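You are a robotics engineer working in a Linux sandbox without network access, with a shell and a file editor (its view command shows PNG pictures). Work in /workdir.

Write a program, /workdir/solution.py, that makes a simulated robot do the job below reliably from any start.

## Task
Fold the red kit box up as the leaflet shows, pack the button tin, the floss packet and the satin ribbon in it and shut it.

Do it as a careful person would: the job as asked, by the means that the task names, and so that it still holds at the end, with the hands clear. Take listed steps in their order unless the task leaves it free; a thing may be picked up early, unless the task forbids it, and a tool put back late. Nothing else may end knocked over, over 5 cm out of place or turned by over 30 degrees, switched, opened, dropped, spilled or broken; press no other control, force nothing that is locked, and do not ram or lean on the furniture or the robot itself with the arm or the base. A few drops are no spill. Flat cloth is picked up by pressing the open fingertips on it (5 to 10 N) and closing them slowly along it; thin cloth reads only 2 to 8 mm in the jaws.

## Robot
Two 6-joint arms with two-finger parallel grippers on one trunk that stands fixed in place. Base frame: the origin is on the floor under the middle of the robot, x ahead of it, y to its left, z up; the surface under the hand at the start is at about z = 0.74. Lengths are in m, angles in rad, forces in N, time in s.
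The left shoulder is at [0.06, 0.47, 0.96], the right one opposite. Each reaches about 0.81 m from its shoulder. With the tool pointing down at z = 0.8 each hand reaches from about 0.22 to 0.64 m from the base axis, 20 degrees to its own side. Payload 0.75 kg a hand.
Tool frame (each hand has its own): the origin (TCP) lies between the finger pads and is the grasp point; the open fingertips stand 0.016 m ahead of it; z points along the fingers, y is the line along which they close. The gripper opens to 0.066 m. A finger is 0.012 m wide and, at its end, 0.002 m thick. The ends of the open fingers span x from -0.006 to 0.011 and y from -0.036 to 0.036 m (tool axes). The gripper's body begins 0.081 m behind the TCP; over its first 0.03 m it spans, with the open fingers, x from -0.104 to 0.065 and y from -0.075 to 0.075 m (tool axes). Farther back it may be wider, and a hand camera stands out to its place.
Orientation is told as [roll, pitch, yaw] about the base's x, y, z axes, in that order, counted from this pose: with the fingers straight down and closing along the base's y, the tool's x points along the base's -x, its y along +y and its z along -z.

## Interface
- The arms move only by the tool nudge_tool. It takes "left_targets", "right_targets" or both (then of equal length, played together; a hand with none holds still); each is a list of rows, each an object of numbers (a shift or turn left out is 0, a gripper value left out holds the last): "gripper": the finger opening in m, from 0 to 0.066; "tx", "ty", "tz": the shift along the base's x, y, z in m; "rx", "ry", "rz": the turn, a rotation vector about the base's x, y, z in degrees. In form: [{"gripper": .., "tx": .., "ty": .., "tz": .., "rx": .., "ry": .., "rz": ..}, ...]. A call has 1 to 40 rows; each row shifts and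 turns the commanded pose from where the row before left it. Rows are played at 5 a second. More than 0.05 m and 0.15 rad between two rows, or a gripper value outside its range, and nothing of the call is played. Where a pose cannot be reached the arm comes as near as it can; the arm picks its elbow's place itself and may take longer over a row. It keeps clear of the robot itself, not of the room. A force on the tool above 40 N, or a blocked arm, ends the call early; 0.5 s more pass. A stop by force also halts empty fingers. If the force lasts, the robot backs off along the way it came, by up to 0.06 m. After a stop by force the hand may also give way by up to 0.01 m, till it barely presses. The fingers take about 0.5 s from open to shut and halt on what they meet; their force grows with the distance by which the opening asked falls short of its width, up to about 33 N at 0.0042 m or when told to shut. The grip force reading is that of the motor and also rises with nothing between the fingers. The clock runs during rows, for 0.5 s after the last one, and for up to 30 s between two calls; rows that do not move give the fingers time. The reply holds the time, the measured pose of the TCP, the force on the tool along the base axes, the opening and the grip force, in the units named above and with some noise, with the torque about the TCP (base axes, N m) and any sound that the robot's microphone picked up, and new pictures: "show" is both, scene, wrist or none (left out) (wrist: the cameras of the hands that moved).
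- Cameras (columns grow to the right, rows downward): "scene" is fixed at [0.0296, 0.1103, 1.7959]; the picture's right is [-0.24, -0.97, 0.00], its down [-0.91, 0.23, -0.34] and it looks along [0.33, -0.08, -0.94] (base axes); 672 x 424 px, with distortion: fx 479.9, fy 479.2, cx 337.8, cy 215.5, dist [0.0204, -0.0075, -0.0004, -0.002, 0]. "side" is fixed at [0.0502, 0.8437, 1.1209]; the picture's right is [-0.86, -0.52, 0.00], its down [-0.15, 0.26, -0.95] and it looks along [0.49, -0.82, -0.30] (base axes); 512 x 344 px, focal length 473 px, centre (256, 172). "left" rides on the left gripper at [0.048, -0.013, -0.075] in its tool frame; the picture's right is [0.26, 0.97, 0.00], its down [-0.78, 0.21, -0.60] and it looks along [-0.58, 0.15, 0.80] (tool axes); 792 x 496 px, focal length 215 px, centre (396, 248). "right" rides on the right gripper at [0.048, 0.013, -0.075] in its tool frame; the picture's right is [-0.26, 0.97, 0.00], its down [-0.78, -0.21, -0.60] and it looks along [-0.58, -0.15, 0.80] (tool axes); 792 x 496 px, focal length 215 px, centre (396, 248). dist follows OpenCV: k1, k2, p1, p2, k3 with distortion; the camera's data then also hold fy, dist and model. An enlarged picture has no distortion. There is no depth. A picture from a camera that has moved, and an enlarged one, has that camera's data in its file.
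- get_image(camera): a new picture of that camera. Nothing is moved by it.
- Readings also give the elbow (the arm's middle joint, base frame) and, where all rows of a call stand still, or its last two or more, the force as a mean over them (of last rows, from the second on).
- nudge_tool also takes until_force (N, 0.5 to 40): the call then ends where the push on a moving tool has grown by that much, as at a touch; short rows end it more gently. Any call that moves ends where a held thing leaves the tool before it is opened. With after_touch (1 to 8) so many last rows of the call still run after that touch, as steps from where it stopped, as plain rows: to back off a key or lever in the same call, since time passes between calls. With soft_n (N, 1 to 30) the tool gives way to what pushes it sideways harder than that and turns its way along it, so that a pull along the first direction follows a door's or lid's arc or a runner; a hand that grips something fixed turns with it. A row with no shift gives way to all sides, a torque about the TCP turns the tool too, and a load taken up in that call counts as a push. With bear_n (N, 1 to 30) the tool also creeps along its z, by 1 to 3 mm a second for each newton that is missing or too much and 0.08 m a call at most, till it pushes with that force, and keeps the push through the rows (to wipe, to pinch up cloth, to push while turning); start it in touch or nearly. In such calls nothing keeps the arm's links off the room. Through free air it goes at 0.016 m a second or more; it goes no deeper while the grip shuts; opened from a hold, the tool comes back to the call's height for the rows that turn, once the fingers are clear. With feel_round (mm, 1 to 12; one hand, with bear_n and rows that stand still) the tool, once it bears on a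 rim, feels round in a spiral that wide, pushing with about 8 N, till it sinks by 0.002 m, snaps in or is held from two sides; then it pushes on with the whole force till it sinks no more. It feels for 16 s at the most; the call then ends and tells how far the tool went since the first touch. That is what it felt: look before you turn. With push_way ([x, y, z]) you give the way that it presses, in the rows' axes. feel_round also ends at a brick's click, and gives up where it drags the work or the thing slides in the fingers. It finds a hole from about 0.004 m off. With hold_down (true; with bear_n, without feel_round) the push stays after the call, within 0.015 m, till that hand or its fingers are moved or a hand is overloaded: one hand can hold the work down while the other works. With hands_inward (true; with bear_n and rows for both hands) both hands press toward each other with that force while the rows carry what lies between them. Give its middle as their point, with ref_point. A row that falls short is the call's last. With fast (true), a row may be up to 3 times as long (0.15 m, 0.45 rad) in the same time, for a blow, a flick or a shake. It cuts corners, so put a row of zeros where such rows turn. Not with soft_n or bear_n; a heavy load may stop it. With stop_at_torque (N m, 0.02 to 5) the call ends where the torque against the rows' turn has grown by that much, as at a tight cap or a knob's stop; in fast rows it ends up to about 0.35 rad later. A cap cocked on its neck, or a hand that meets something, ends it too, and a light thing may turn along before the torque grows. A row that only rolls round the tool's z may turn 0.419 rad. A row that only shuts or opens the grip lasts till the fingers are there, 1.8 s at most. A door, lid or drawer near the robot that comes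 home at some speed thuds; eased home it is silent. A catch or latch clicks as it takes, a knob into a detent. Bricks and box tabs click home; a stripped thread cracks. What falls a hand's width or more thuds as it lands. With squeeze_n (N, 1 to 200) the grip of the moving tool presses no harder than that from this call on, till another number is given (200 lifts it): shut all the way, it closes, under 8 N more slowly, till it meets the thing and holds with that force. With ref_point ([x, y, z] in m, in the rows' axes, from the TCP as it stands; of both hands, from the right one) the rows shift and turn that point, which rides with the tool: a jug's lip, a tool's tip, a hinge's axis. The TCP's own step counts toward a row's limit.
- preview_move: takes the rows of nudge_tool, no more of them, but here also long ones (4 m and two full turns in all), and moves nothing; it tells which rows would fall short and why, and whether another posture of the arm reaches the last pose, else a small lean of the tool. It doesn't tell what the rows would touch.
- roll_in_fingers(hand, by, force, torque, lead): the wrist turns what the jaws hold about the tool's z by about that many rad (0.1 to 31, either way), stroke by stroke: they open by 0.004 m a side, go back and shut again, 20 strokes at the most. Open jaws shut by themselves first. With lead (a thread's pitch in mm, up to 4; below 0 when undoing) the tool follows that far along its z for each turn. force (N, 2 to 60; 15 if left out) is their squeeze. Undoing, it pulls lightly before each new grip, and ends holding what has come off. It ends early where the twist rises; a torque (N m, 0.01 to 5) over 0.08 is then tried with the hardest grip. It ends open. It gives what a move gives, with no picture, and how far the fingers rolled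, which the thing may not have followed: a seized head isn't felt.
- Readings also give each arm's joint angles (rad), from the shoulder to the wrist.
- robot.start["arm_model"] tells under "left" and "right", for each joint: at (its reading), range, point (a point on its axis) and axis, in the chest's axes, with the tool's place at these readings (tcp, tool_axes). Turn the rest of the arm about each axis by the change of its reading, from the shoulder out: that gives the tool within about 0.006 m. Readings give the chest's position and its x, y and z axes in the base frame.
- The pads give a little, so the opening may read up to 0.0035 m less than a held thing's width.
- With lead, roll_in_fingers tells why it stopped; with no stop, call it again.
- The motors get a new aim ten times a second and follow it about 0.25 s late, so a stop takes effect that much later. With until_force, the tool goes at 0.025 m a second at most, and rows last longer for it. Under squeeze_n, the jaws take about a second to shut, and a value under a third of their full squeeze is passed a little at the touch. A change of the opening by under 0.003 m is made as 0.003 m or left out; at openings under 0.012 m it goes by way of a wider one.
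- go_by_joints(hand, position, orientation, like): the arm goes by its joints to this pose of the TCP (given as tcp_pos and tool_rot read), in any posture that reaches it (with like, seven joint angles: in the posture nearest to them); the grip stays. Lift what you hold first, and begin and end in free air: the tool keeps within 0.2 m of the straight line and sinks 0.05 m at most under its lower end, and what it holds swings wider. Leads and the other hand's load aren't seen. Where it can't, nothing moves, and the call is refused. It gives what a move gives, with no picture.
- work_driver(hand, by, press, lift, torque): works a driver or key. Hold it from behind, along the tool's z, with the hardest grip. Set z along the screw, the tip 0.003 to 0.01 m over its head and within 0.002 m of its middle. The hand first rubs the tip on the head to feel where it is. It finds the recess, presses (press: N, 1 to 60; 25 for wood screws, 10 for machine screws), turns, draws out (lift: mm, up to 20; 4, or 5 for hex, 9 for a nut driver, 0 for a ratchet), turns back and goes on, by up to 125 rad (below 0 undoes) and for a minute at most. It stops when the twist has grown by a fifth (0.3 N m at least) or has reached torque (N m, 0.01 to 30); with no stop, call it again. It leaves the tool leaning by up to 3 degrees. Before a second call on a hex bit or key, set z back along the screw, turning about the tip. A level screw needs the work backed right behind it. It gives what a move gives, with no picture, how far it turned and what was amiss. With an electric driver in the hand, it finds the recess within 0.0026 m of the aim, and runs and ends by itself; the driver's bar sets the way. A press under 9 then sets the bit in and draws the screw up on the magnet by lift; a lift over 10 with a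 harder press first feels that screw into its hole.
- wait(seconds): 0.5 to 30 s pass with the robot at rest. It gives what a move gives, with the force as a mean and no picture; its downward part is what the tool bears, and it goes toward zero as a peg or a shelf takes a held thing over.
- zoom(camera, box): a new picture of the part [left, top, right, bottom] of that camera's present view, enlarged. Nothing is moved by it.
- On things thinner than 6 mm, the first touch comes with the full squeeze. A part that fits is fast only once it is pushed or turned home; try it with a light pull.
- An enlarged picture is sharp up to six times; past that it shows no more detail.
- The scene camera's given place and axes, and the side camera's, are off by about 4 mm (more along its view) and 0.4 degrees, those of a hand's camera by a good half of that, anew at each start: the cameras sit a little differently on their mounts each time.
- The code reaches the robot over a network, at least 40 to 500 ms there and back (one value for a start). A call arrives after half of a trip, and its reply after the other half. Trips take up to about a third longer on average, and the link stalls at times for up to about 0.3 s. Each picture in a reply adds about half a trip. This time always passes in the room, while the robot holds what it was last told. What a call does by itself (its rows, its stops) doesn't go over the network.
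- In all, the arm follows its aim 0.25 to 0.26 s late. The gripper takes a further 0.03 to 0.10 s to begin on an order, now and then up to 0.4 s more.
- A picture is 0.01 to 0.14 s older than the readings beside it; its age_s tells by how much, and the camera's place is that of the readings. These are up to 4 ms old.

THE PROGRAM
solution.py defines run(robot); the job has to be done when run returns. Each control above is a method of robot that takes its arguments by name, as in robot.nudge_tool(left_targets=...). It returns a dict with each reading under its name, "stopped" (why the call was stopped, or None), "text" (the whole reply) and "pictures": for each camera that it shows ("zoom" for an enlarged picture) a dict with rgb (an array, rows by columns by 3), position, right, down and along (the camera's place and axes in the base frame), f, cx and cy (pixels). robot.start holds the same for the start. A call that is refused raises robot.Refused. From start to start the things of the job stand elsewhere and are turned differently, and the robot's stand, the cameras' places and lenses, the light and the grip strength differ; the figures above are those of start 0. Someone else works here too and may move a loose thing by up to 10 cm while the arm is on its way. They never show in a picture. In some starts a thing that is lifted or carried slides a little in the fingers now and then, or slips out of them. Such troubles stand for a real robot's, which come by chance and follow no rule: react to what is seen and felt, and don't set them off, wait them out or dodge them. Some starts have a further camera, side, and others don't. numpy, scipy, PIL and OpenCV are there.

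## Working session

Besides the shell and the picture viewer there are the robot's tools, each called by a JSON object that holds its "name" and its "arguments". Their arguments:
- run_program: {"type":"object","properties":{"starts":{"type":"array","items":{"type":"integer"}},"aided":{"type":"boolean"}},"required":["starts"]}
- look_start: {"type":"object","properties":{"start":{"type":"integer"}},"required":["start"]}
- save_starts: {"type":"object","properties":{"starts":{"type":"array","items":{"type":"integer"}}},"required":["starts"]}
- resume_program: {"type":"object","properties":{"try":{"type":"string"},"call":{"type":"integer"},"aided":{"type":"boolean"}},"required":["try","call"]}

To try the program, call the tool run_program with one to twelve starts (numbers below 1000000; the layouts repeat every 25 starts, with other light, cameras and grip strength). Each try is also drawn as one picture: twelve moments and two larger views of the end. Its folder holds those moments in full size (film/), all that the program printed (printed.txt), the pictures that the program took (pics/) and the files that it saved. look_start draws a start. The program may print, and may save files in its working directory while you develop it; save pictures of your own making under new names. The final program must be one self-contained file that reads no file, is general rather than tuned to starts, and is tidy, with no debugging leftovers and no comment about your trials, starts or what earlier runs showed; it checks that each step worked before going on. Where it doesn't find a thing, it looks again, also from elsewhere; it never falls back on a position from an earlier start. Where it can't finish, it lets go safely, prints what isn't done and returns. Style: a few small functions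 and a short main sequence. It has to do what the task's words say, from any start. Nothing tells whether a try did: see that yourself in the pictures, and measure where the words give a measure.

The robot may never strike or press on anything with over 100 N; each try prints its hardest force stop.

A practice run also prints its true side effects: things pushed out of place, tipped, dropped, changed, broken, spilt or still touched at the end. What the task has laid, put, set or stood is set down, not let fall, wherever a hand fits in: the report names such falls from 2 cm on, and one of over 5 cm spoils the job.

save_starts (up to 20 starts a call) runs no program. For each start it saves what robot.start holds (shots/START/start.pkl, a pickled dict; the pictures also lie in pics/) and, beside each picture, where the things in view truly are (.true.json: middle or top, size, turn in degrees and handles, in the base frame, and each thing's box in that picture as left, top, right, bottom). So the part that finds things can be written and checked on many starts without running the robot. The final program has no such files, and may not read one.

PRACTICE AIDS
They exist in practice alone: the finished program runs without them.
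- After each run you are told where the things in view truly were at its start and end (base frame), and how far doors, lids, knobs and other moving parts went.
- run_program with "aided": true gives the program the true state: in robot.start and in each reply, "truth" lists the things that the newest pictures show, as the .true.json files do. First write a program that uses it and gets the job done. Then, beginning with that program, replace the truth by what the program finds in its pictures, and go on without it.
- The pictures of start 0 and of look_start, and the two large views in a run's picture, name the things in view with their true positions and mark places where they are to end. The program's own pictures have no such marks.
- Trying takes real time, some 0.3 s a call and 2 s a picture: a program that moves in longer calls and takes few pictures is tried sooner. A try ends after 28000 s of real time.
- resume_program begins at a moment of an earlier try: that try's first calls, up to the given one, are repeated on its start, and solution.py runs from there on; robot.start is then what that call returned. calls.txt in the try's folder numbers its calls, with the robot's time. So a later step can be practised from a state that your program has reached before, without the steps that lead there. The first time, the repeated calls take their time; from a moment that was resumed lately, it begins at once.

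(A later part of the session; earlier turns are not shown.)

View /tmp/w/a.png

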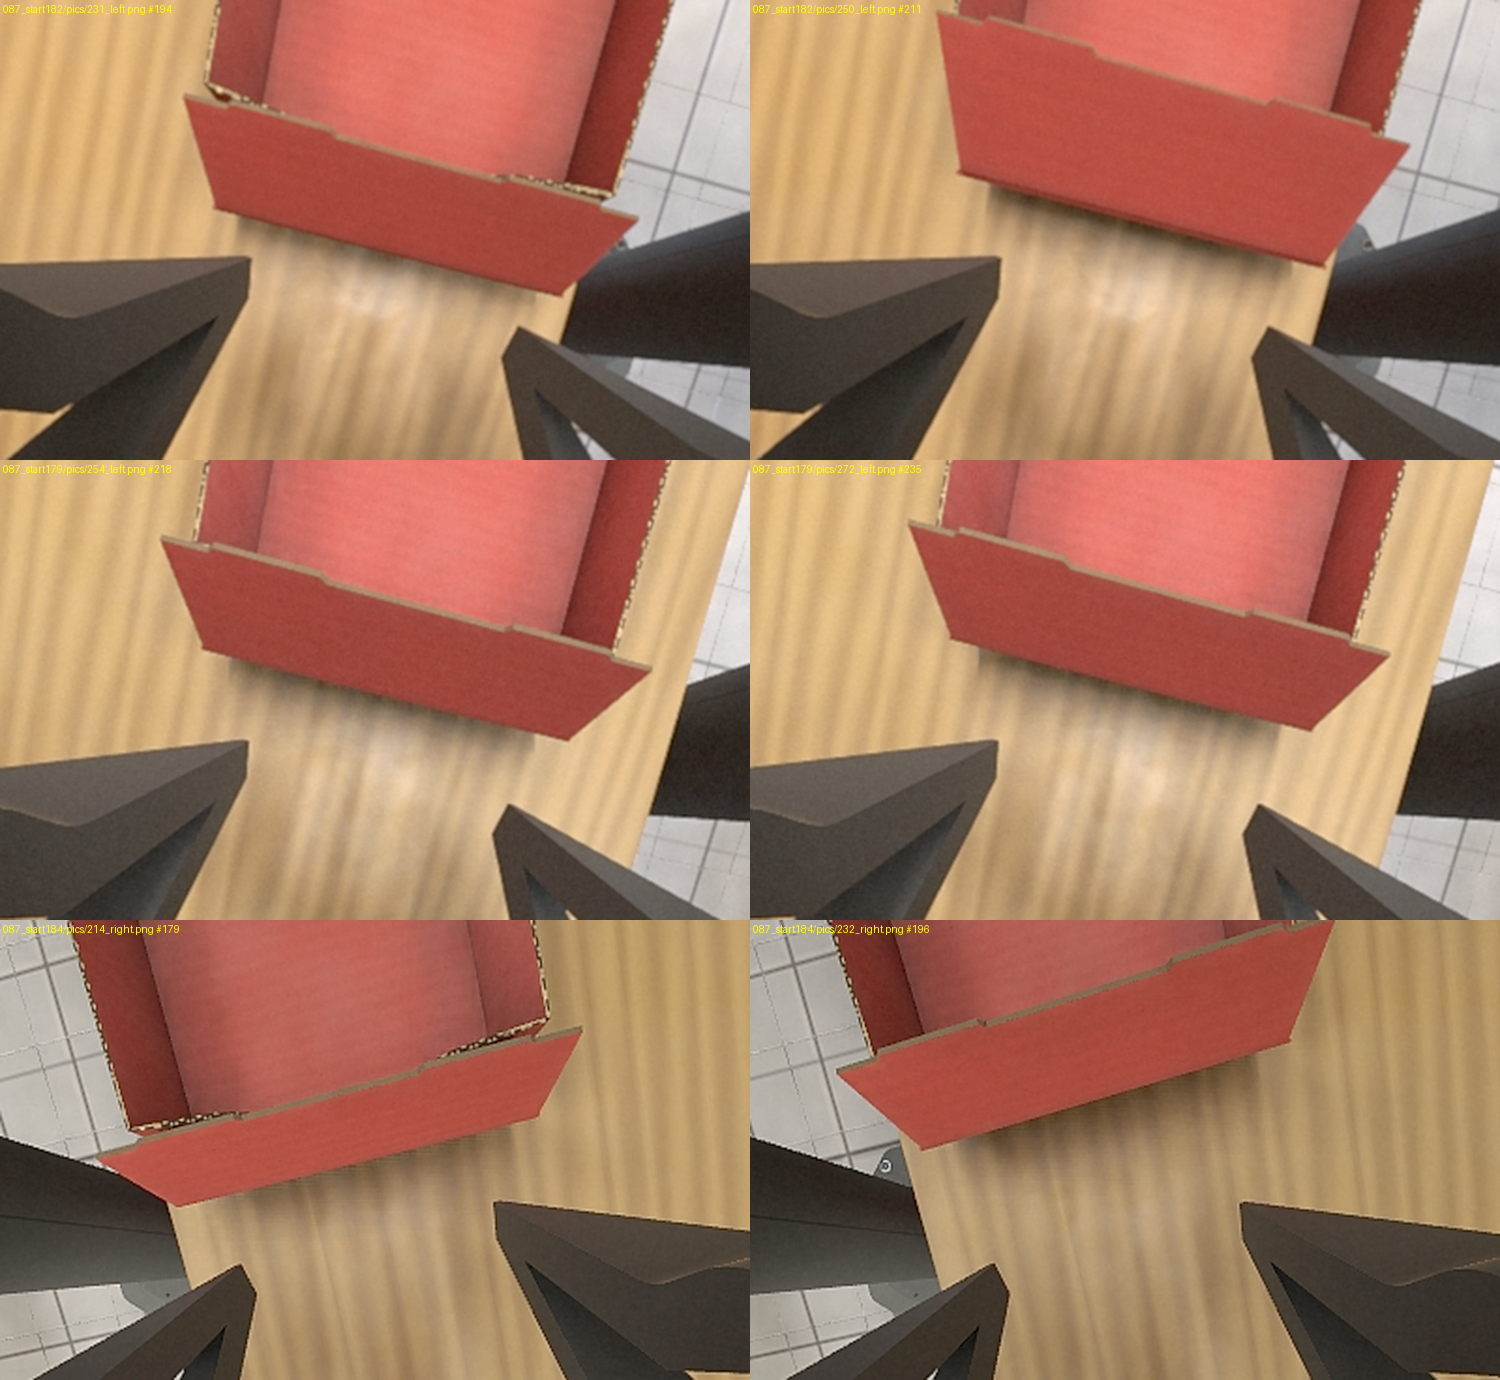

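```bash
cd /workdir; ls src dev | head -100; wc -l src/*.py; cat src/f_fold.py
```

```text
dev:
afresh.py
all.py
b.py
check.py
common.py
drop.py
e1.py
e2.py
e3.py
e4.py
e5.py
e6.py
harness.py
jam.py
jam2.py
kin.py
lib0.py
lib1.py
lift.py
looks.py
mk.py
mont.py
off.py
order.py
p.sh
post.py
q.sh
r61.py
r63.py
r65.py
r71.py
r72.py
relock.py
replay.py
s1.py
s10.py
s11.py
s12.py
s2.py
s3.py
s4.py
s5.py
s6.py
s7.py
s8.py
s9.py
show.sh
solution_059.py
solution_067_clean.py
solution_073_clean.py
solution_074_clean.py
solution_078_clean.py
solution_079_clean.py
solution_083_clean.py
src_079
src_082
src_083
tolock.py
vis0.py

src:
a_geom.py
b_arm.py
c_box.py
d_vision.py
e_job.py
f_fold.py
g_pack.py
h_shut.py
y_main.py
   69 src/a_geom.py
  205 src/b_arm.py
   97 src/c_box.py
  346 src/d_vision.py
  179 src/e_job.py
  426 src/f_fold.py
  229 src/g_pack.py
   86 src/h_shut.py
   90 src/y_main.py
 1727 total


# ----------------------------------------------------------------- folding

def slide(job, target):
    """Slide the box to a place, with a fingertip of each hand on it."""
    angles, plans = job.box.angles, {}
    on_front = 0 if angles["front"] > 20 else 40 if angles["near side"] > 20 else 105
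    spots = np.array([[0, on_front, CARD / 2], [0, -200, CARD / 2]])
    tracks = np.stack([carry(blend(job.box.frame, target, share), spots * (1 + share / 100))
                       for share in np.linspace(0, 1, 6)], axis=1)
    seconds = norm(tracks[:, -1] - tracks[:, 0], axis=1).max() / 60
    for arm, track in sorted(zip((job.front, job.rear), tracks), key=lambda hand: -norm(hand[0].load)):
        way = unit(track[-1] - track[0])
        track = track + np.outer(np.linspace(0, 8, 6), way)
        for lean in (0.35, 0.6, 0.85):
            R = tool_axes(Z + lean * (arm.side * Y - 0.3 * X), X + arm.side * Y)
            start, *poses = (pose(place - fingertip(R, SHUT, toward=[-Z]), R) for place in track)
            if arm.reaches(start, raised(start, 90), poses[-1], raised(poses[-1], 70)):
                break
        let_up(arm)
        job.fly(arm, raised(start, 15), SHUT)
        plans[arm] = (arm.move(start, seconds=0.4) + arm.bear(-8 * Z) + arm.bear(4 * way - 8 * Z)
                      + arm.move(*poses, speed=200, seconds=seconds))
    play(plans)
    play({arm: arm.bear(0 * Z) + arm.move(raised(arm.goal, 70), speed=100) for arm in plans})
    job.box.frame = target
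    stand_by(job, job.rear, 360)
    survey(job, job.front, doubt=10)


def press(job, arm, spot, R, load):
    """Set the shut fingers on a spot of the box and keep pushing."""
    T = pose(carry(job.box.frame, spot) - fingertip(R, SHUT, toward=[-Z]), R)
    let_up(arm)
    job.fly(arm, raised(T, 15), SHUT)
    arm.send(arm.move(T) + arm.bear(load))


def hold(job, arm, y, brace=np.zeros(3), lean=28):
    """Hold the box down on the table, braced against a push."""
    end = end_of(job, arm)
    press(job, arm, (0, y, CARD / 2), job.box.axes((0, lean) * end[:2], Y * end), brace - 25 * Z)


def spread_for(name):
    """The opening that keeps the idle finger off the card, and the gripper off its neighbours."""
    return OPEN if PANELS[name][1][0] else 40


def at_edge(job, name, along, R, radius, angle=0, above=0):
    """The pose with a fingertip on the level of a panel's outer face, at this distance from its crease."""
    flat = Box(job.box.frame)
    outward = flat.way(PANELS[name][1])
    spot = flat.folded({name: angle}).spot(name, along, radius, above - CARD / 2)
    return pose(spot - fingertip(R, spread_for(name), outward, [-Z, -outward]), R)


def lift_edge(job, arm, name, at, length, force):
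    """Push a fingertip against a flat panel's edge and swing it up."""
    flat, out = Box(job.box.frame), PANELS[name][1]
    outward = flat.way(out)
    job.fly(arm, at(length + 22, above=12), spread_for(name))
    arm.send(arm.move(at(length + 6)) + arm.bear(-6 * (Z + outward)) + arm.move(at(length - 2), speed=15)
             + arm.bear(-6 * Z - (force + 2) * outward) + 2 * [STILL])
    arm.send(arm.bear(-force * outward) + 2 * [STILL])
    rows = []
    for angle in (2, 6, 12, 18, 24, 30, 36, 42):
        arm.load = -force * flat.folded({name: angle / 2}).way(out, name)
        rows += arm.step(arm.solve(at(length - 2, angle)))
    arm.send(rows + [STILL] + arm.bear(0 * Z) + arm.move(at(length + 10, 40), at(length + 22, 12)))
    job.box.angles[name] = 15


def set_ajar(job, arm, name, along, length, R):
    """Lift a panel by its edge till a finger fits under it; try harder, and at a slant, where the finger slips."""
    slanted = turn(np.cross(Z, job.box.way(PANELS[name][1])), 12)[:3, :3] @ R
    for force, axes in [(10, R), (15, R), (15, slanted)] * 3:
        if job.box.slope(name) > 6:
            return
        at = partial(at_edge, job, name, along, axes)
        outside = at(length + 24)
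        if axes is R or arm.reaches(outside, at(length - 4, 42), arm.above(outside, job.headroom(arm) + 45)):
            lift_edge(job, arm, name, at, length, force)
            look(job, arm, name)
    if job.box.slope(name) <= 6:
        raise Trouble(f"the {name} doesn't come up")


def touching(box, name, along, out, R, opening, finger=None, depth=0):
    """The pose in which a fingertip touches a panel's outer face."""
    tip = fingertip(R, opening, finger, [box.way(Z, name)], depth)
    return pose(box.spot(name, along, out, -CARD / 2) - tip, R)


def crease(job, arm, name, least, push):
    """Fold a panel over and hold it there, till it springs back to no less than `least` degrees."""
    top, extra, seconds = (least + 7) / 0.57, 0, 8
    survey(job, arm, name)
    for attempt in range(5):
        if job.box.angles[name] >= least:
            return
        if attempt and job.box.angles[name] > 45:
            extra, seconds = min(9, extra + least + 4 - job.box.angles[name]), seconds + 5
        way_back = push(min(172, top + extra))
        job.robot.wait(seconds=seconds)
        arm.go(*way_back)
        job.box.angles[name] = least + 4
        survey(job, arm, name)
    raise Trouble(f"the {name} doesn't stay folded")


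def fold_flap(job, arm, name, least, along, length, R):
    """Get a finger under a flap that lies on the table, and fold it over."""
    outward = job.box.way(PANELS[name][1])

    def at(angle, out=length - 10):
        return touching(job.box.folded({name: angle}), name, along, out, R, spread_for(name), outward)

    def push(top):
        set_ajar(job, arm, name, along, length, R)
        first = max(job.box.angles[name] - 30, 3)
        job.fly(arm, at(first, length + 12), spread_for(name))
        arm.go(*map(at, np.linspace(first, top, 16)))
        return map(at, np.linspace(top, least - 25, 10))

    crease(job, arm, name, least, push)


def fold_side(job, end):
    out = ENDS[end] * X
    hold(job, job.rear, -38, job.box.way(5 * out))
    fold_flap(job, job.front, end + " side", 83, 12, 52, job.box.axes((12 * out[0], 22), Y))


def fold_front_ear(job, end):
    """Take an ear between the slightly open fingers and turn it in."""
    arm, name, sign = job.front, end + " front ear", ENDS[end]

    def at(box, opening):
        R = tool_axes(Z, -sign * box.way(Y, name))
        return touching(box, name, sign * 101, 46, R, opening, -box.way(Z, name))

    def sweep(start, stop):
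        return [at(job.box.folded({name: a, end + " side": 88}), 8) for a in np.linspace(start, stop, 14)]

    def push(top):
        job.fly(arm, pose(job.box.way(-10 * Z, name)) @ at(job.box, 26), 26)
        rows = arm.move(*sweep(job.box.angles[name], top))
        arm.send([dict(rows[0], gripper=0.008), *rows[1:]])
        return sweep(top, 70)

    crease(job, arm, name, 70, push)


def fold_front_ears(job):
    hold(job, job.rear, -110)
    for end in ENDS:
        fold_front_ear(job, end)


def fold_front_wall(job):
    """Lift the wall's outer half, the inner wall, till a finger fits under it, and swing both up against the ears."""
    arm, R = job.front, job.box.axes((0, 38), X)

    def at(front, inner, out):
        return touching(job.box.folded({"front": front, "inner": inner}), "inner", 20, out, R, SHUT)

    def push(top):
        if job.box.slope("inner") <= 6:
            hold(job, job.rear, 95, job.box.way(5 * Y), lean=33)
            set_ajar(job, arm, "inner", 0, 50, job.box.axes((22, 17), X))
        hold(job, job.rear, -60, job.box.way(5 * Y))
        first, upright = max(job.box.angles["front"] - 30, 0), (86, 35, 35)
        job.fly(arm, at(first, 3, 62), SHUT)
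        arm.go(*(at(*shape) for shape in np.linspace((first, 3, 42), upright, 16)))
        job.box.angles["inner"] = 25
        return (at(*shape) for shape in np.linspace(upright, (25, 15, 35), 8))

    crease(job, arm, "front", 36, push)


def stand_side(job, end):
    """Push a side upright, so that its ear is low enough for the inner wall to pass over it."""
    name, R = end + " side", job.box.axes((0, 20), Y)
    outside, inside = (touching(job.box.folded({name: a}), name, 10, 42, R, OPEN, job.box.way(PANELS[name][1]))
                       for a in (62, 97))
    job.fly(job.front, outside, OPEN)
    job.front.send(job.front.move(inside) + 2 * [STILL] + job.front.move(outside))


def spanning(box, one, other):
    """Pose and opening that put the two fingertips on two spots."""
    R = tool_axes(Z - unit(other - one)[2] * unit(other - one), box.way(X))
    return pose((one + other) / 2 - fingertip(R, SHUT), R), min(OPEN, norm(other - one))


def follow(arm, stations, **options):
    """Go through poses and openings, one in each row."""
    rows = arm.move(stations[0][0], speed=100)
    rows = [dict(row, gripper=stations[0][1] / 1000) for row in rows]
    for T, opening in stations:
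        rows += [dict(row, gripper=opening / 1000) for row in arm.step(arm.solve(T))]
    arm.send(rows, **options)


def straddling(box, roll, short, spread):
    """One fingertip on the upright front wall and the other on the inner wall; or short of there and less spread."""
    box = box.folded({"front": 85, "inner": roll, "rim": max(0, roll - 125)})
    inner = box.spot("inner", 45, np.interp(roll, (110, 150), (42, 35)), -CARD / 2)
    outer = box.spot("front", 45, min(42, inner[2] - TABLE), -CARD / 2)
    lower = outer + box.way((0, short, -min(14, 0.35 * short)))
    return spanning(box, lower + max(spread, 0.01) * (inner - outer), lower)


def on_hem(box, y, lean):
    R = box.axes((0, lean), X)
    return pose(carry(box.frame, (45, y, 13)) - fingertip(R, SHUT), R)


@contextmanager
def despite_slip(holder):
    """The card may spring off a fingertip as it snaps in. That halts both arms, so hold the box down again."""
    load = holder.load
    with suppress(Slip):
        yield
    for attempt in range(5):
        if not holder.load.any():
            with suppress(Slip):
                holder.send(holder.bear(load))


def roll_over(job):
    """Push the front wall upright, spread the fingers over its top and roll it in. False if an ear props it."""
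    arm, moments = job.front, [(60, 75, 0), (60, 14, 0), (60, 14, 1), (60, 0, 1), (172, 0, 1)]
    stations = [straddling(job.box, *moment) for leg in zip(moments, moments[1:], (9, 10, 3, 26))
                for moment in np.linspace(*leg)]
    job.fly(arm, *stations[0])
    job.box.angles.update(front=50, inner=80)
    while stations:
        with despite_slip(job.rear):
            follow(arm, stations, squeeze_n=15)
        del stations[:2 + np.argmin([norm(carry(T - arm.goal, -50 * Z)) for T, _ in stations])]
    return carry(arm.tool, 16 * Z)[2] < TABLE + 47


def pinch_hem(job):
    """Pinch the inner wall against the front wall, low down and with a rocking move. False if it jams."""
    arm = job.front
    start, rocked, end = (on_hem(job.box, *place) for place in ((75, -4), (79, 12), (82, 0)))
    for attempt in range(4):
        with despite_slip(job.rear):
            arm.send([{"gripper": 0.024}] + arm.move(start), squeeze_n=200)
            arm.send([{"gripper": 0.0}] + 2 * [STILL] + arm.move(rocked, seconds=1) + arm.move(end, seconds=1))
            if arm.opening < 10:
                return True
    return False


def seat_tabs(job):
    """Press on the rim with the other hand, and ease the pinch so that the tabs drop into their slots."""
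    pincher, arm, R = job.front, job.rear, job.box.axes((-26, -4), Y)
    T = pose(carry(job.box.frame, (-55, 82, 56)) - fingertip(R, SHUT, toward=[-Z]), R)
    over, aside = T @ pose(-20 * Z), pose(job.box.way((0, -220, 30))) @ T
    let_up(arm)
    arm.go(pose(job.box.way((0, -60, 50))) @ arm.goal, speed=100)
    job.fly(arm, aside)
    arm.send(arm.move(over, speed=100) + arm.move(T))
    for force in (30, 18, 32):
        arm.send(arm.bear(-force * Z))
        pincher.grip(12)
        pincher.grip(SHUT)
    pincher.grip(30)
    arm.send(arm.bear(0 * Z) + arm.move(over) + arm.move(aside, speed=100))


def front_stands(job):
    """An unlocked front wall springs back."""
    locked = {end + part: 90 for end in ENDS for part in (" side", " front ear")}
    locked.update(front=90, rim=90, inner=180)
    job.box.angles.update(locked)
    survey(job, job.front, "front")
    stands = job.box.angles["front"] > 78
    job.box.angles.update(locked if stands else dict(front=50, rim=0, inner=90))
    return stands


def lock_front_wall(job):
    """Roll the front wall over the ears and lock its two tabs, which click, in the base."""
    for attempt in range(5):
        hold(job, job.rear, -60, job.box.way(5 * Y))
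        for end in ENDS:
            stand_side(job, end)
        pinched = roll_over(job) and pinch_hem(job)
        if pinched:
            seat_tabs(job)
        job.front.grip(OPEN)
        if (sum(arm.clicks for arm in job.arms) >= 2 or pinched and attempt >= 2) and front_stands(job):
            return
        survey(job, job.front, "front", "inner")
    raise Trouble("the front wall doesn't lock")


def hold_by_rim(job):
    press(job, job.front, (0, 81, 53), job.box.axes((0, 30), Y), -12 * Z)


def fold_back_ear(job, end):
    """Sweep an ear round with one finger. It has to stay in past the back wall's crease, or it blocks that wall."""
    arm, name, R = job.rear, end + " back ear", job.box.axes((0, -8), -Y)

    def at(angle):
        return touching(job.box.folded({name: angle}), name, ENDS[end] * 111, 42, R, OPEN,
                        job.box.way(-ENDS[end] * X), depth=18)

    def push(top):
        first = job.box.angles[name] - 20 if job.box.angles[name] > 40 else min(job.box.angles[name], 0) - 16
        job.fly(arm, at(first), OPEN)
        arm.go(*map(at, np.linspace(first, top, 20)))
        return map(at, np.linspace(top, 70, 10))

    hold_by_rim(job)
    crease(job, arm, name, 88, push)


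def on_flap(box, back, slope):
    """The pose that grips the lid's flap, which rises at this slope."""
    box = box.folded({"back": back, "lid": 0, "flap": slope - back})
    R = tool_axes(box.way(-Y, "flap"), box.way(X))
    return pose(box.spot("flap", 0, 22) - fingertip(R, SHUT), R)


def swing_lid(job, start, stop):
    """Swing the lid by its flap, pulled taut so that only the back wall's crease gives."""
    arm, rows = job.rear, []
    for back, slope in np.linspace(start, stop, 2 + int(abs(np.subtract(stop, start)).max() / 3.5)):
        arm.load = job.box.folded({"back": back}).way(-4 * Y, "back")
        rows += arm.step(arm.solve(on_flap(job.box, back, slope)))
    arm.send(rows)
    job.box.angles.update(back=stop[0], flap=stop[1] - stop[0])


def leave_flap(arm):
    arm.send(arm.bear(0 * Z))
    arm.grip(36)
    arm.go(arm.goal @ pose(-60 * Z))


def hold_lid_down(job, x, y, brace):
    press(job, job.front, (x, y, CARD / 2), job.box.axes((0, 28), Y), job.box.way(brace) - 25 * Z)
    job.box.angles["back"] = 0


def fold_back_wall(job):
    """Lift the flap's edge to get hold of it, swing the back wall upright, and lay the lid down for its own folds."""
    arm, flat, upright = job.rear, (0, 48), (92, 76)
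    hold_lid_down(job, 0, -160, -5 * Y)
    survey(job, arm, "flap")
    set_ajar(job, arm, "flap", 0, 44.8, job.box.axes((16, -5), X))
    job.fly(arm, pose(job.box.way(-28 * Y)) @ on_flap(job.box, *flat), 40)
    arm.go(on_flap(job.box, *flat))
    arm.grip(SHUT, 15)
    hold(job, job.front, 15, lean=20)
    swing_lid(job, flat, upright)
    look(job, arm, "back", doubt=1)
    reached = job.box.angles["back"]
    swing_lid(job, upright, flat)
    job.robot.wait(seconds=5)
    leave_flap(arm)
    survey(job, arm, "flap")
    if reached < 75:
        raise Trouble("the back wall doesn't come up")


def fold_wing(job, end):
    out = ENDS[end] * X
    hold_lid_down(job, -35 * out[0], -195, 5 * out)
    fold_flap(job, job.rear, end + " wing", 86, -255, 44.7, job.box.axes((12 * out[0], -18 - 6 * out[0]), -Y))


def fold_lid_flap(job):
    hold_lid_down(job, 0, -160, -5 * Y)
    fold_flap(job, job.rear, "flap", 58, 0, 44.8, job.box.axes((16, -5), X))


def lift_lid(job):
    """Swing the lid far enough up that it stays ajar, and bend the flap in again on the way down."""
    start, end = ((back, back + job.box.angles["flap"]) for back in (job.box.angles["back"], 24))
    top, bent = (82, 102), (24, 126)
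    job.fly(job.rear, on_flap(job.box, *start), 40)
    job.rear.grip(SHUT, 15)
    for swing in (start, top), (top, bent):
        swing_lid(job, *swing)
        job.robot.wait(seconds=3)
    swing_lid(job, bent, end)
    leave_flap(job.rear)


def under_lid(box, back):
    """The pose in which the shut fingers bear the lid from behind."""
    lean, out = np.interp(back, (13, 26), (56, 78)), np.interp(back, (20, 40, 90), (154, 130, 50))
    return touching(box.folded({"back": back, "lid": 0}), "lid", 0, out, box.axes((0, -lean), X), SHUT, depth=8)


def raise_back_wall(job):
    arm, first = job.rear, np.clip(0.72 * job.box.angles["back"], 12, 24)
    job.fly(arm, pose(job.box.way(-35 * Y)) @ under_lid(job.box, first), SHUT)
    arm.go(*(under_lid(job.box, a) for a in np.linspace(first, 90, 20)))


def stand_lid(job):
    """Lift the lid till a finger fits under it, and then push it upright again."""
    hold(job, job.front, 15, lean=20)
    for attempt in range(5):
        survey(job, job.rear, "back")
        if job.box.angles["back"] > 27:
            return let_up(job.front)
        if job.box.angles["back"] < 15:
            lift_lid(job)
            continue
        raise_back_wall(job)
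        job.robot.wait(seconds=8)
        job.rear.go(*(under_lid(job.box, a) for a in np.linspace(90, 22, 16)))
        job.rear.go(pose(job.box.way(-50 * Y)) @ job.rear.goal)
        job.box.angles["back"] = 34
    raise Trouble("the lid doesn't stay up")
```

```bash
cd /workdir; cat src/b_arm.py src/e_job.py src/y_main.py
```

```text
# -------------------------------------------------------------------- arms

UPPER_ARM, ELBOW_BEND, FOREARM, HAND = np.hypot(300, 60), np.arctan2(60, 300), 300.0, 200.0
JOINT_LOW = np.array([-3.0, -1.7, 0.3, -2.8, 0.25, -2.95])
JOINT_HIGH = np.array([3.0, 1.19, 3.0, 2.8, 2.1, 2.95])
JOINT_LAG = np.array([6, 11, 7.5, 3, 2.5, 5]) * 1e-3
JOINT_DROOP = np.array([0, 21, 0, 0, 0, 0]) * 1e-3
JOINT_STIFFNESS = np.array([85, 240, 240, 60, 125, 40]) * 1e3
OPEN, SHUT = 66.0, 0.0
ROW_TIME, STILL = 0.2, {"tx": 0.0}


def about_y(a):
    return np.array([[np.cos(a), 0, np.sin(a)], [0, 1, 0], [-np.sin(a), 0, np.cos(a)]])


def about_z(a):
    return np.array([[np.cos(a), -np.sin(a), 0], [np.sin(a), np.cos(a), 0], [0, 0, 1]])


def tool_axes(back, bulge):
    """Tool axes with the wrist toward `back` and the gripper's bulky side toward `bulge`."""
    z = -unit(back)
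    y = unit(np.cross(bulge, z))
    return np.array([np.cross(y, z), y, z]).T


def fingertip(R, opening, finger=None, toward=(), depth=0):
    """Offset from the TCP to the fingertips' middle, or to the tip of the finger on the side `finger`.

    For each direction in `toward`, it is moved out to the surface of the fingers' last `depth` mm.
    """
    sides = (1, -1) if finger is None else (np.sign(R[:, 1] @ finger),)
    corners = np.array([R @ [x, side * (opening / 2 + y), 16 - d] for d in (0, depth) for side in sides
                        for x in (-3.5 - 0.4 * d, 7.5 + 0.25 * d) for y in (-0.35 + 0.1 * d, 1.15 + 0.45 * d)])
    middle = corners[:len(corners) // 2].mean(axis=0)
    return middle + sum((way * max((corners - middle) @ way) for way in toward), np.zeros(3))


class Arm:
    """One arm: its kinematics, its calibration and the moves that it makes."""

    def __init__(self, robot, name):
        self.robot, self.name = robot, name
        self.side = 1 if name == "left" else -1
        self.shoulder = np.array([60.0, 470.0 * self.side, 960.0])
        self.zero, self.mount = np.zeros(6), np.eye(4)
        self.other, self.taken_at, self.clicks = None, None, 0
        self.start_from(robot.start)

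    def start_from(self, reply):
        """Plan on from the readings of an arm at rest, which hangs a little below its command."""
        self.take_readings(reply)
        self.planned, self.drag, self.load = self.joints, np.sign(JOINT_DROOP), np.zeros(3)
        self.aim = self.forward(self.joints - JOINT_DROOP)
        self.sent = self.planned, self.aim, self.drag, self.load

    def take_readings(self, reply):
        a, s = reply[self.name + "_joint angles"], self.side
        self.joints = np.array([-s * a[0], a[1], a[3], -s * a[4], a[5], -s * a[6]])
        self.opening = 1000 * reply[self.name + "_gripper_width"]

    def forward(self, q):
        forearm = about_z(q[0]) @ about_y(q[1] + q[2])
        R = forearm @ about_z(q[3]) @ about_y(q[4]) @ about_z(q[5])
        elbow = self.shoulder + about_z(q[0]) @ about_y(q[1] + ELBOW_BEND)[:, 2] * UPPER_ARM
        return pose(elbow + forearm[:, 2] * FOREARM + R[:, 2] * HAND, R)

    def inverse(self, T):
        """The joint readings that put the tool at T, or None if it is out of reach."""
        w = T[:3, 3] - T[:3, 2] * HAND - self.shoulder
        d = norm(w)
        if not 100 < d < UPPER_ARM + FOREARM:
            return None
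        lift = np.arccos((UPPER_ARM ** 2 + d ** 2 - FOREARM ** 2) / (2 * UPPER_ARM * d))
        elbow = np.arccos((UPPER_ARM ** 2 + FOREARM ** 2 - d ** 2) / (2 * UPPER_ARM * FOREARM))
        q = [np.arctan2(w[1], w[0]), np.arccos(w[2] / d) - lift - ELBOW_BEND, np.pi - elbow + ELBOW_BEND]
        M = (about_z(q[0]) @ about_y(q[1] + q[2])).T @ T[:3, :3]
        q += [np.arctan2(M[1, 2], M[0, 2]), np.arccos(np.clip(M[2, 2], -1, 1)), np.arctan2(M[2, 1], -M[2, 0])]
        q = np.array(q) - self.zero
        return q if np.all((JOINT_LOW < q) & (q < JOINT_HIGH)) else None

    def reaches(self, *poses):
        return all(self.inverse(T) is not None for T in poses)

    def solve(self, T):
        q = self.inverse(T)
        if q is None:
            raise Trouble(f"the {self.name} hand can't reach {T[:3, 3].round()}")
        return q

    @property
    def goal(self):
        return self.forward(self.planned + self.zero)

    @property
    def tool(self):
        return self.forward(self.joints + self.zero)

    def command(self, q):
        """The joint command that, with sag, friction and the load, brings the joints to q."""
        T = self.forward(q)
        out = T[:2, 2] @ [np.cos(q[0]), np.sin(q[0])]
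        upper, fore = np.sin(q[1] + ELBOW_BEND), np.sin(q[1] + q[2])
        sag = [0, 5.2 * upper + 24.5 * fore + 6.1 * out, 2.9 * fore + 1.3 * out, 0, 4.8 * out, 0]
        levers = np.array([carry(self.forward(q + dq) - T, 16 * Z) for dq in 1e-4 * np.eye(6)]) / 1e-4
        return q - 1e-3 * np.array(sag) + JOINT_LAG * self.drag + levers @ self.load / JOINT_STIFFNESS

    def line(self, start, *poses):
        """Joint path along straight lines from `start` through the poses."""
        return [self.solve(T) for A, B in zip((start, *poses), poses) for T in way_between(A, B)]

    def toward(self, T):
        """Joint path along as much of the straight line to T as is in reach."""
        return [self.planned, *map(self.solve, filter(self.reaches, way_between(self.goal, T)))]

    def rows(self, path, speeds, seconds=0.0):
        """Rows that follow a joint path with a gentle start and end."""
        path = np.array([self.planned, *path])
        tools = [self.forward(q) for q in path]
        shift = norm(np.diff([T[:3, 3] for T in tools], axis=0), axis=1) / speeds
        swing = np.array([norm(rotation_between(A, B)) for A, B in zip(tools, tools[1:])]) / 30
        spin = abs(np.diff(path, axis=0)).max(axis=1) / 0.7
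        clock = np.r_[0, np.cumsum(np.max([shift, swing, spin], axis=0) + 1e-9)]
        count = int(np.ceil(max(clock[-1], seconds) / ROW_TIME)) + 2
        k = np.arange(count)
        pace = np.cumsum(np.minimum(1, np.minimum((k + 1) / 2, (count - k) / 4)))
        times = pace / pace[-1] * clock[-1]
        return sum((self.step(np.array([np.interp(t, clock, joint) for joint in path.T])) for t in times), [])

    def step(self, q):
        """The rows that aim the joints at q."""
        self.drag = np.clip(self.drag + (q - self.planned) / 0.005, -1, 1)
        T = self.forward(self.command(q))
        step = np.r_[(T[:3, 3] - self.aim[:3, 3]) / 1000, rotation_between(self.aim, T)]
        parts = 1 + int(max(norm(step[:3]) / 0.049, norm(step[3:]) / 8.5))
        self.planned, self.aim = q, T
        return [dict(zip(("tx", "ty", "tz", "rx", "ry", "rz"), (step / parts).tolist()))] * parts

    def bear(self, load):
        """The rows that make the fingertips push with this force from now on."""
        rows = []
        for self.load in np.linspace(self.load, load, 4)[1:]:
            rows += self.step(self.planned)
        return rows

    def move(self, *poses, speed=50, seconds=0.0):
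        """The rows for straight lines through the poses."""
        return self.rows(self.line(self.goal, *poses), speed, seconds)

    def send(self, rows, **options):
        play({self: rows}, **options)

    def go(self, *poses, speed=50):
        self.send(self.move(*poses, speed=speed))

    def above(self, T, height):
        """T raised to a height over the table, and drawn toward the shoulder if the reach asks for it."""
        rise, home = max(0, TABLE + height - T[2, 3]), unit((self.shoulder - T[:3, 3]) * [1, 1, 0])
        options = [pose(rise * (Z + share * home)) @ T for share in (0, 0.15, 0.3, 0.6, 1)]
        return next(filter(self.reaches, options), options[0])

    def fly(self, T, opening=None, height=90):
        """Up, over through free air, and down to T."""
        above = self.above(T, height)
        up = self.toward(self.above(self.goal, height))
        over = list(np.linspace(up[-1], self.solve(above), 30)[1:])
        down = self.line(above, T)
        rows = self.rows(up + over + down, np.repeat([120, 200, 120], [len(up), len(over), len(down)]))
        if opening is not None:
            clear = min(len(rows) - 1, 2 + len(up) // 4)
            rows[clear] = dict(rows[clear], gripper=opening / 1000)
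        self.send(rows)
        self.take_up_slack(0.3)

    def forget_unsent(self):
        """Go back to the last command that the robot got, after a move couldn't be planned to its end."""
        self.planned, self.aim, self.drag, self.load = self.sent

    def take_up_slack(self, share):
        """In free air: put this share of the joints' error down to a drift of the command."""
        self.aim = self.forward(self.command(self.planned) + share * (self.joints - self.planned))

    def grip(self, opening, squeeze=200):
        """Set the fingers, and return the opening that they came to."""
        self.send([{"gripper": opening / 1000}, STILL], squeeze_n=squeeze)
        return self.opening


def play(plans, **options):
    """Play each arm's rows, all at the same time. A stop halts both arms, also the one that had no rows."""
    count, first = max(map(len, plans.values())), next(iter(plans))
    for k in range(0, count, 40):
        targets = {arm.name + "_targets": (rows + [STILL] * count)[k:min(count, k + 40)] for arm, rows in plans.items()}
        reply = first.robot.nudge_tool(**targets, **options)
        first.clicks += str(reply.get("heard")).count("click")
        stop = reply["stopped"] or next((text for key, text in reply.items() if "out of reach" in key), None)
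        if stop:
            for arm in (first, first.other) if reply["stopped"] else plans:
                arm.start_from(reply)
            raise Slip(stop) if "left the tool" in stop else Trouble(stop)
        for arm in plans:
            arm.take_readings(reply)
            arm.sent = arm.planned, arm.aim, arm.drag, arm.load


# ------------------------------------------------- looking and calibrating

class Job:
    """The robot's two arms and what is known of the box and the items."""

    def __init__(self, robot):
        self.robot = robot
        self.arms = left, right = [Arm(robot, "left"), Arm(robot, "right")]
        left.other, right.other = right, left
        self.box, self.items, self.obstacles = None, {}, None
        self.calibrated, self.scene_error = False, np.eye(4)

    @property
    def side(self):
        """+1 if the box's front wall faces the left arm, -1 if it faces the right one."""
        return round(np.linalg.det(self.box.frame))

    @property
    def front(self):
        return self.arms[self.side < 0]

    @property
    def rear(self):
        return self.arms[self.side > 0]

    def headroom(self, arm):
        """The height of all that stands up from the box in this hand's way; the lid is in the rear hand's alone."""
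        return np.clip(self.box.top, 30, 110 if arm is self.front else 250)

    def fly(self, arm, T, opening=None):
        arm.fly(T, opening, self.headroom(arm) + 45)

    def picture(self, camera):
        return View(self.robot.get_image(camera=camera)["pictures"][camera])

    def scene(self):
        view = self.picture("scene")
        view.camera = inv(self.scene_error) @ view.camera
        return view

    def view(self, arm):
        view = self.picture(arm.name)
        view.camera = true_camera(arm, arm.joints, view.camera, arm.zero, arm.mount)
        return view


def true_camera(arm, joints, told, zero, mount):
    return arm.forward(joints + zero) @ mount @ inv(arm.forward(joints)) @ told


def let_up(arm):
    if arm.load.any():
        arm.send(arm.bear(0 * Z) + arm.rows(arm.toward(raised(arm.goal, 20)), 50))


def park(arm):
    let_up(arm)
    arm.fly(pose((270, 470 * arm.side, TABLE + 240), tool_axes(Z - 0.2 * X, X)), OPEN, height=220)


def search(job, what, find):
    """Look for something with the scene camera, and then with each hand from several lookouts."""
    for arm in job.arms:
        park(arm)
    found = find(job.scene())
    for arm in job.arms:
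        for y, facing in [(400, 1), (200, 1), (340, -1), (450, -1)]:
            if found is None:
                behind = facing * arm.side * Y
                arm.fly(pose((440, y * arm.side, TABLE + 230), tool_axes(Z + 0.5 * behind, behind)), height=230)
                found = find(job.view(arm))
                park(arm)
    if found is None:
        raise Trouble(f"can't find {what}")
    return found


def adjust(job, shots):
    """Find the joints' zeros, the cameras' mounts and the blank's place that explain all shots."""
    box, arm_sigma = job.box, [0.01, 0.006, 0.006, 0.035, 0.035, 0.035, 2.5, 2.5, 2.5, 0.3, 0.3, 0.3]
    sigma, play_in_joints = np.r_[arm_sigma, arm_sigma, 30, 30, 5], np.diag(np.repeat([0.3, 0.1], 3) ** 2)

    def misfit(x):
        errors = []
        for arm, joints, told, from_box, covariance in shots:
            own = x[:12] if arm.side > 0 else x[12:24]
            held = true_camera(arm, joints, told, own[:6], twist(own[6:])) @ PIVOT
            error = inv(shifted(box, x[24:]).frame @ from_box @ PIVOT) @ held
            errors += [*inv(np.linalg.cholesky(covariance + play_in_joints))
                       @ np.r_[error[:3, 3], rotation_between(pose(), error)]]
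        return np.r_[errors, x / sigma]

    fit = least_squares(misfit, 0 * sigma, x_scale=sigma)
    for arm, own in zip(job.arms, fit.x[:24].reshape(2, 12)):
        arm.zero, arm.mount = own[:6], twist(own[6:])
    job.box = shifted(box, fit.x[24:])
    return abs(fit.fun[:-len(sigma)]).max()


def shoot_blank(job, arm):
    """See the flat blank from several sides; yields the readings with the camera's pose as the blank shows it."""
    flip, middle = np.array([1, arm.side, 1]), job.box.spot("back", 0, 0)[1] * Y
    for place, back, bulge in [((410, 150), (-0.2, 0.1, 1), X), ((400, 80), (-0.45, 0.3, 1), -Y),
                               ((400, 140), (0.2, -0.1, 1), -X - Y), ((420, 110), (-0.3, -0.25, 1), X - Y),
                               ((420, 70), (0.1, 0.5, 1), X + Y)]:
        poses = [pose((*place, TABLE + 120) * flip + share * middle, tool_axes(back * flip, bulge * flip))
                 for share in (0.8, 0.6, 0.4, 0.2, 0)]
        arm.fly(next(filter(arm.reaches, poses), poses[-1]), OPEN)
        view = job.picture(arm.name)
        told = view.camera
        view.camera = true_camera(arm, arm.joints, told, arm.zero, arm.mount)
        covariance = fit_camera(view, job.box)
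        if agreement(view, job.box) > 0.7:
            yield arm, arm.joints, told, inv(job.box.frame) @ view.camera, covariance
    park(arm)


def agreeing_shots(job, arm, earlier):
    """One hand's shots of the blank, without those that don't fit in with the rest."""
    shots = ()
    for shot in shoot_blank(job, arm):
        shots += (shot,)
        adjust(job, earlier + shots)
    while len(shots) >= 3:
        if adjust(job, earlier + shots) < 4:
            return shots
        shots = min(combinations(shots, len(shots) - 1), key=lambda fewer: adjust(job, earlier + fewer))
    raise Trouble("the views of the blank don't agree")


def calibrate(job):
    """Find the blank, and learn from it where the hands and the cameras truly are."""
    for arm in job.arms:
        arm.zero, arm.mount = np.zeros(6), np.eye(4)
    blanks = [Box(lying_at(430, 0, 0, side)) for side in (1, -1)]
    job.box = search(job, "the blank", lambda view: find_box(view, blanks))
    shots = ()
    for arm in job.arms:
        shots += agreeing_shots(job, arm, shots)
    job.scene_error = refine(job.scene(), job.box, 10, ()).frame @ inv(job.box.frame)
    job.obstacles = far_obstacles(job.scene())
    job.calibrated = True


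def look(job, arm, *creases, doubt=3):
    """Measure the box's place and these creases with a hand's camera."""
    view = job.view(arm)

    def merit(box):
        possible = all(box.angles[name] > crease_range(name)[0] - 6 for name in creases)
        surprise = sum(abs(box.angles[name] - job.box.angles[name]) for name in creases)
        return likeness(view, box) - 0.3 * surprise + 200 * possible

    box = max((refine(view, shape, doubt, creases) for shape in scan(view, job.box, creases)), key=merit)
    if agreement(view, box) < 0.4:
        raise Trouble("the box isn't where it should be")
    job.box = box


def end_of(job, arm):
    """Mirrors box coordinates so that y points to this arm's end of the box."""
    return np.array([1, 1 if arm is job.front else -1, 1])


def stand_by(job, arm, out):
    """Hold a hand over its end of the box, or as near there as it reaches, with its camera on the box."""
    end, height = end_of(job, arm), max(110, job.headroom(arm) + 50)
    poses = [pose(carry(job.box.frame, (x, out, height) * end), job.box.axes((-5, lean) * end[:2], Y * end))
             for x, lean in product((0, 40, -40, 80, -80, -120), (28, 16, 40))]
    let_up(arm)
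    job.fly(arm, next(filter(arm.reaches, poses), poses[0]), OPEN)


def survey(job, arm, *creases, doubt=3):
    on_lid = any("lid" == PANELS[name][0] or name == "back" for name in creases)
    stand_by(job, arm, 360 if on_lid and arm is job.rear else 170)
    look(job, arm, *creases, doubt=doubt)


# ----------------------------------------------------------- the whole job

# Each step, with the place of the base (x, and y toward the front wall) at which the hands can do it.
STEPS = [
    ("find the blank", None, calibrate),
    ("fold the near side", (447, 0), partial(fold_side, end="near")),
    ("fold the far side", (375, 62), partial(fold_side, end="far")),
    ("turn the front ears in", (375, 62), fold_front_ears),
    ("fold the front wall", (391, -25), fold_front_wall),
    ("lock the front wall", (391, -25), lock_front_wall),
    ("turn the far back ear in", (391, -25), partial(fold_back_ear, end="far")),
    ("turn the near back ear in", (420, 0), partial(fold_back_ear, end="near")),
    ("fold the back wall", (385, 85), fold_back_wall),
    ("fold the far wing", (390, 130), partial(fold_wing, end="far")),
    ("fold the near wing", (430, 170), partial(fold_wing, end="near")),
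    ("fold the lid's flap", (430, 170), fold_lid_flap),
    ("stand the lid up", (392, 0), stand_lid),
    *(("pack the " + name, None, partial(pack, name=name)) for name in ITEMS),
    ("shut the box", None, shut),
]


def bring(job, place, tolerance):
    """See to it that the items are out of the way and the box lies at this place."""
    target, ends = lying_at(place[0], place[1] * job.side, 0, job.side), [(0, 80, 0), (0, -220, 0)]
    for attempt in range(4):
        clear_table(job)
        if norm(carry(target, ends) - carry(job.box.frame, ends), axis=1).max() < tolerance:
            return
        slide(job, target)
        tolerance = 14
    raise Trouble("the box doesn't slide")


def let_go(job):
    """Put back what a hand carries, and take both hands away."""
    for arm in job.arms:
        arm.forget_unsent()
    for arm in sorted(job.arms, key=lambda arm: norm(arm.load)):
        if arm.taken_at is not None and arm.opening > 20:
            job.fly(arm, arm.taken_at)
            release(arm)
        arm.taken_at = None
        let_up(arm)
        arm.grip(min(OPEN, arm.opening + 12))
        arm.send(arm.rows(arm.toward(arm.goal @ pose(-25 * Z)), 50))
        park(arm)
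        arm.take_up_slack(1)


def start_afresh(job):
    let_go(job)
    if job.calibrated:
        loose = ("front", "inner") if 6 < job.box.angles["inner"] < 170 else ()
        try:
            survey(job, job.front, *loose, doubt=8)
        except Trouble:
            lids = [(34, 0), (84, 57), (90, 90)] if job.box.angles["back"] > 10 else [(0, 0)]
            shapes = [job.box.folded({"back": back, "lid": lid}) for back, lid in lids]
            job.box = search(job, "the box", lambda view: find_box(view, shapes))
            survey(job, job.front, *loose, doubt=12)


def persist(job, place, step):
    """Do a step; where it goes wrong, let go, look afresh and try again. False if it never works."""
    for attempt in range(5):
        try:
            if attempt:
                start_afresh(job)
            if place:
                bring(job, place, tolerance=14 if attempt < 2 else 4)
            step(job)
            return True
        except (Trouble, job.robot.Refused) as trouble:
            print("Trouble:", trouble)
    return False


def run(robot):
    job = Job(robot)
    for number, (_, place, step) in enumerate(STEPS):
        if not persist(job, place, step):
            print("Not done:", ", ".join(title for title, _, _ in STEPS[number:]))
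            break
    else:
        print("The box is folded, packed and shut.")
    with suppress(Trouble, robot.Refused):
        let_go(job)
```

```bash
cd /workdir; sed -n '/^def fold_front_wall/,/^def pinch_hem/p' dev/src_079/f_fold.py; echo -------083; sed -n '/^def spanning/,/^def pinch_hem/p' dev/src_083/f_fold.py; echo; sed -n '/^def lock_front_wall/,/^def hold_by_rim/p' dev/src_079/f_fold.py
```

```text
-------083
def spanning(box, one, other):
    """Pose and opening that put the two fingertips on two spots."""
    R = tool_axes(Z - unit(other - one)[2] * unit(other - one), box.way(X))
    return pose((one + other) / 2 - fingertip(R, SHUT), R), min(OPEN, norm(other - one))


def follow(arm, stations, **options):
    """Go through poses and openings, one in each row."""
    rows = arm.move(stations[0][0], speed=100)
    rows = [dict(row, gripper=stations[0][1] / 1000) for row in rows]
    for T, opening in stations:
        rows += [dict(row, gripper=opening / 1000) for row in arm.step(arm.solve(T))]
    arm.send(rows, **options)


def straddling(box, front, roll):
    """One fingertip on the inner wall; the other trails it till it comes to lie on the upright front wall."""
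    box = box.folded({"front": front, "inner": roll, "rim": max(box.angles["rim"], roll - 125)})
    inner = box.spot("inner", 45, np.interp(roll, (110, 150), (42, 35)), -CARD / 2)
    outer = box.spot("front", 45, min(42, inner[2] - TABLE), -CARD / 2)
    return spanning(box, inner, outer if front > 84 and roll > 76 else inner + box.way((0, 40, -29)))


def on_hem(box, y, lean):
    R = box.axes((0, lean), X)
    return pose(carry(box.frame, (45, y, 13)) - fingertip(R, SHUT), R)


@contextmanager
def despite_slip(holder):
    """The card may spring off a fingertip as it snaps in. That halts both arms, so hold the box down again."""
    load = holder.load
    try:
        yield
    except Slip:
        holder.send(holder.bear(load))


def roll_over(job):
    """Push the front wall upright again and roll the inner wall over the ears."""
    arm, front, roll = job.front, max(job.box.angles["front"] - 22, 15), np.clip(job.box.angles["inner"] - 8, 15, 90)
    stations = [straddling(job.box, a, roll) for a in np.arange(front, 84, 5)]
    stations += [straddling(job.box, 85, a) for a in np.arange(172, roll, -4.5)[::-1]]
    job.fly(arm, *stations[0])
    while stations:
        with despite_slip(job.rear):
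            return follow(arm, stations, squeeze_n=15)
        del stations[:2 + np.argmin([norm(carry(T - arm.goal, -50 * Z)) for T, _ in stations])]


def pinch_hem(job):

def lock_front_wall(job):
    """Swing the front wall up, roll it over the ears and lock its two tabs, which click, in the base."""
    for attempt in range(5):
        hold(job, job.rear, -60, job.box.way(5 * Y))
        for end in ENDS:
            stand_side(job, end)
        roll_over(job)
        pinched = pinch_hem(job)
        if pinched:
            seat_tabs(job)
        job.front.grip(OPEN)
        if (sum(arm.clicks for arm in job.arms) >= 2 or pinched and attempt >= 2) and front_stands(job):
            return
        survey(job, job.front, "front", "inner")
    raise Trouble("the front wall doesn't lock")


def hold_by_rim(job):
```

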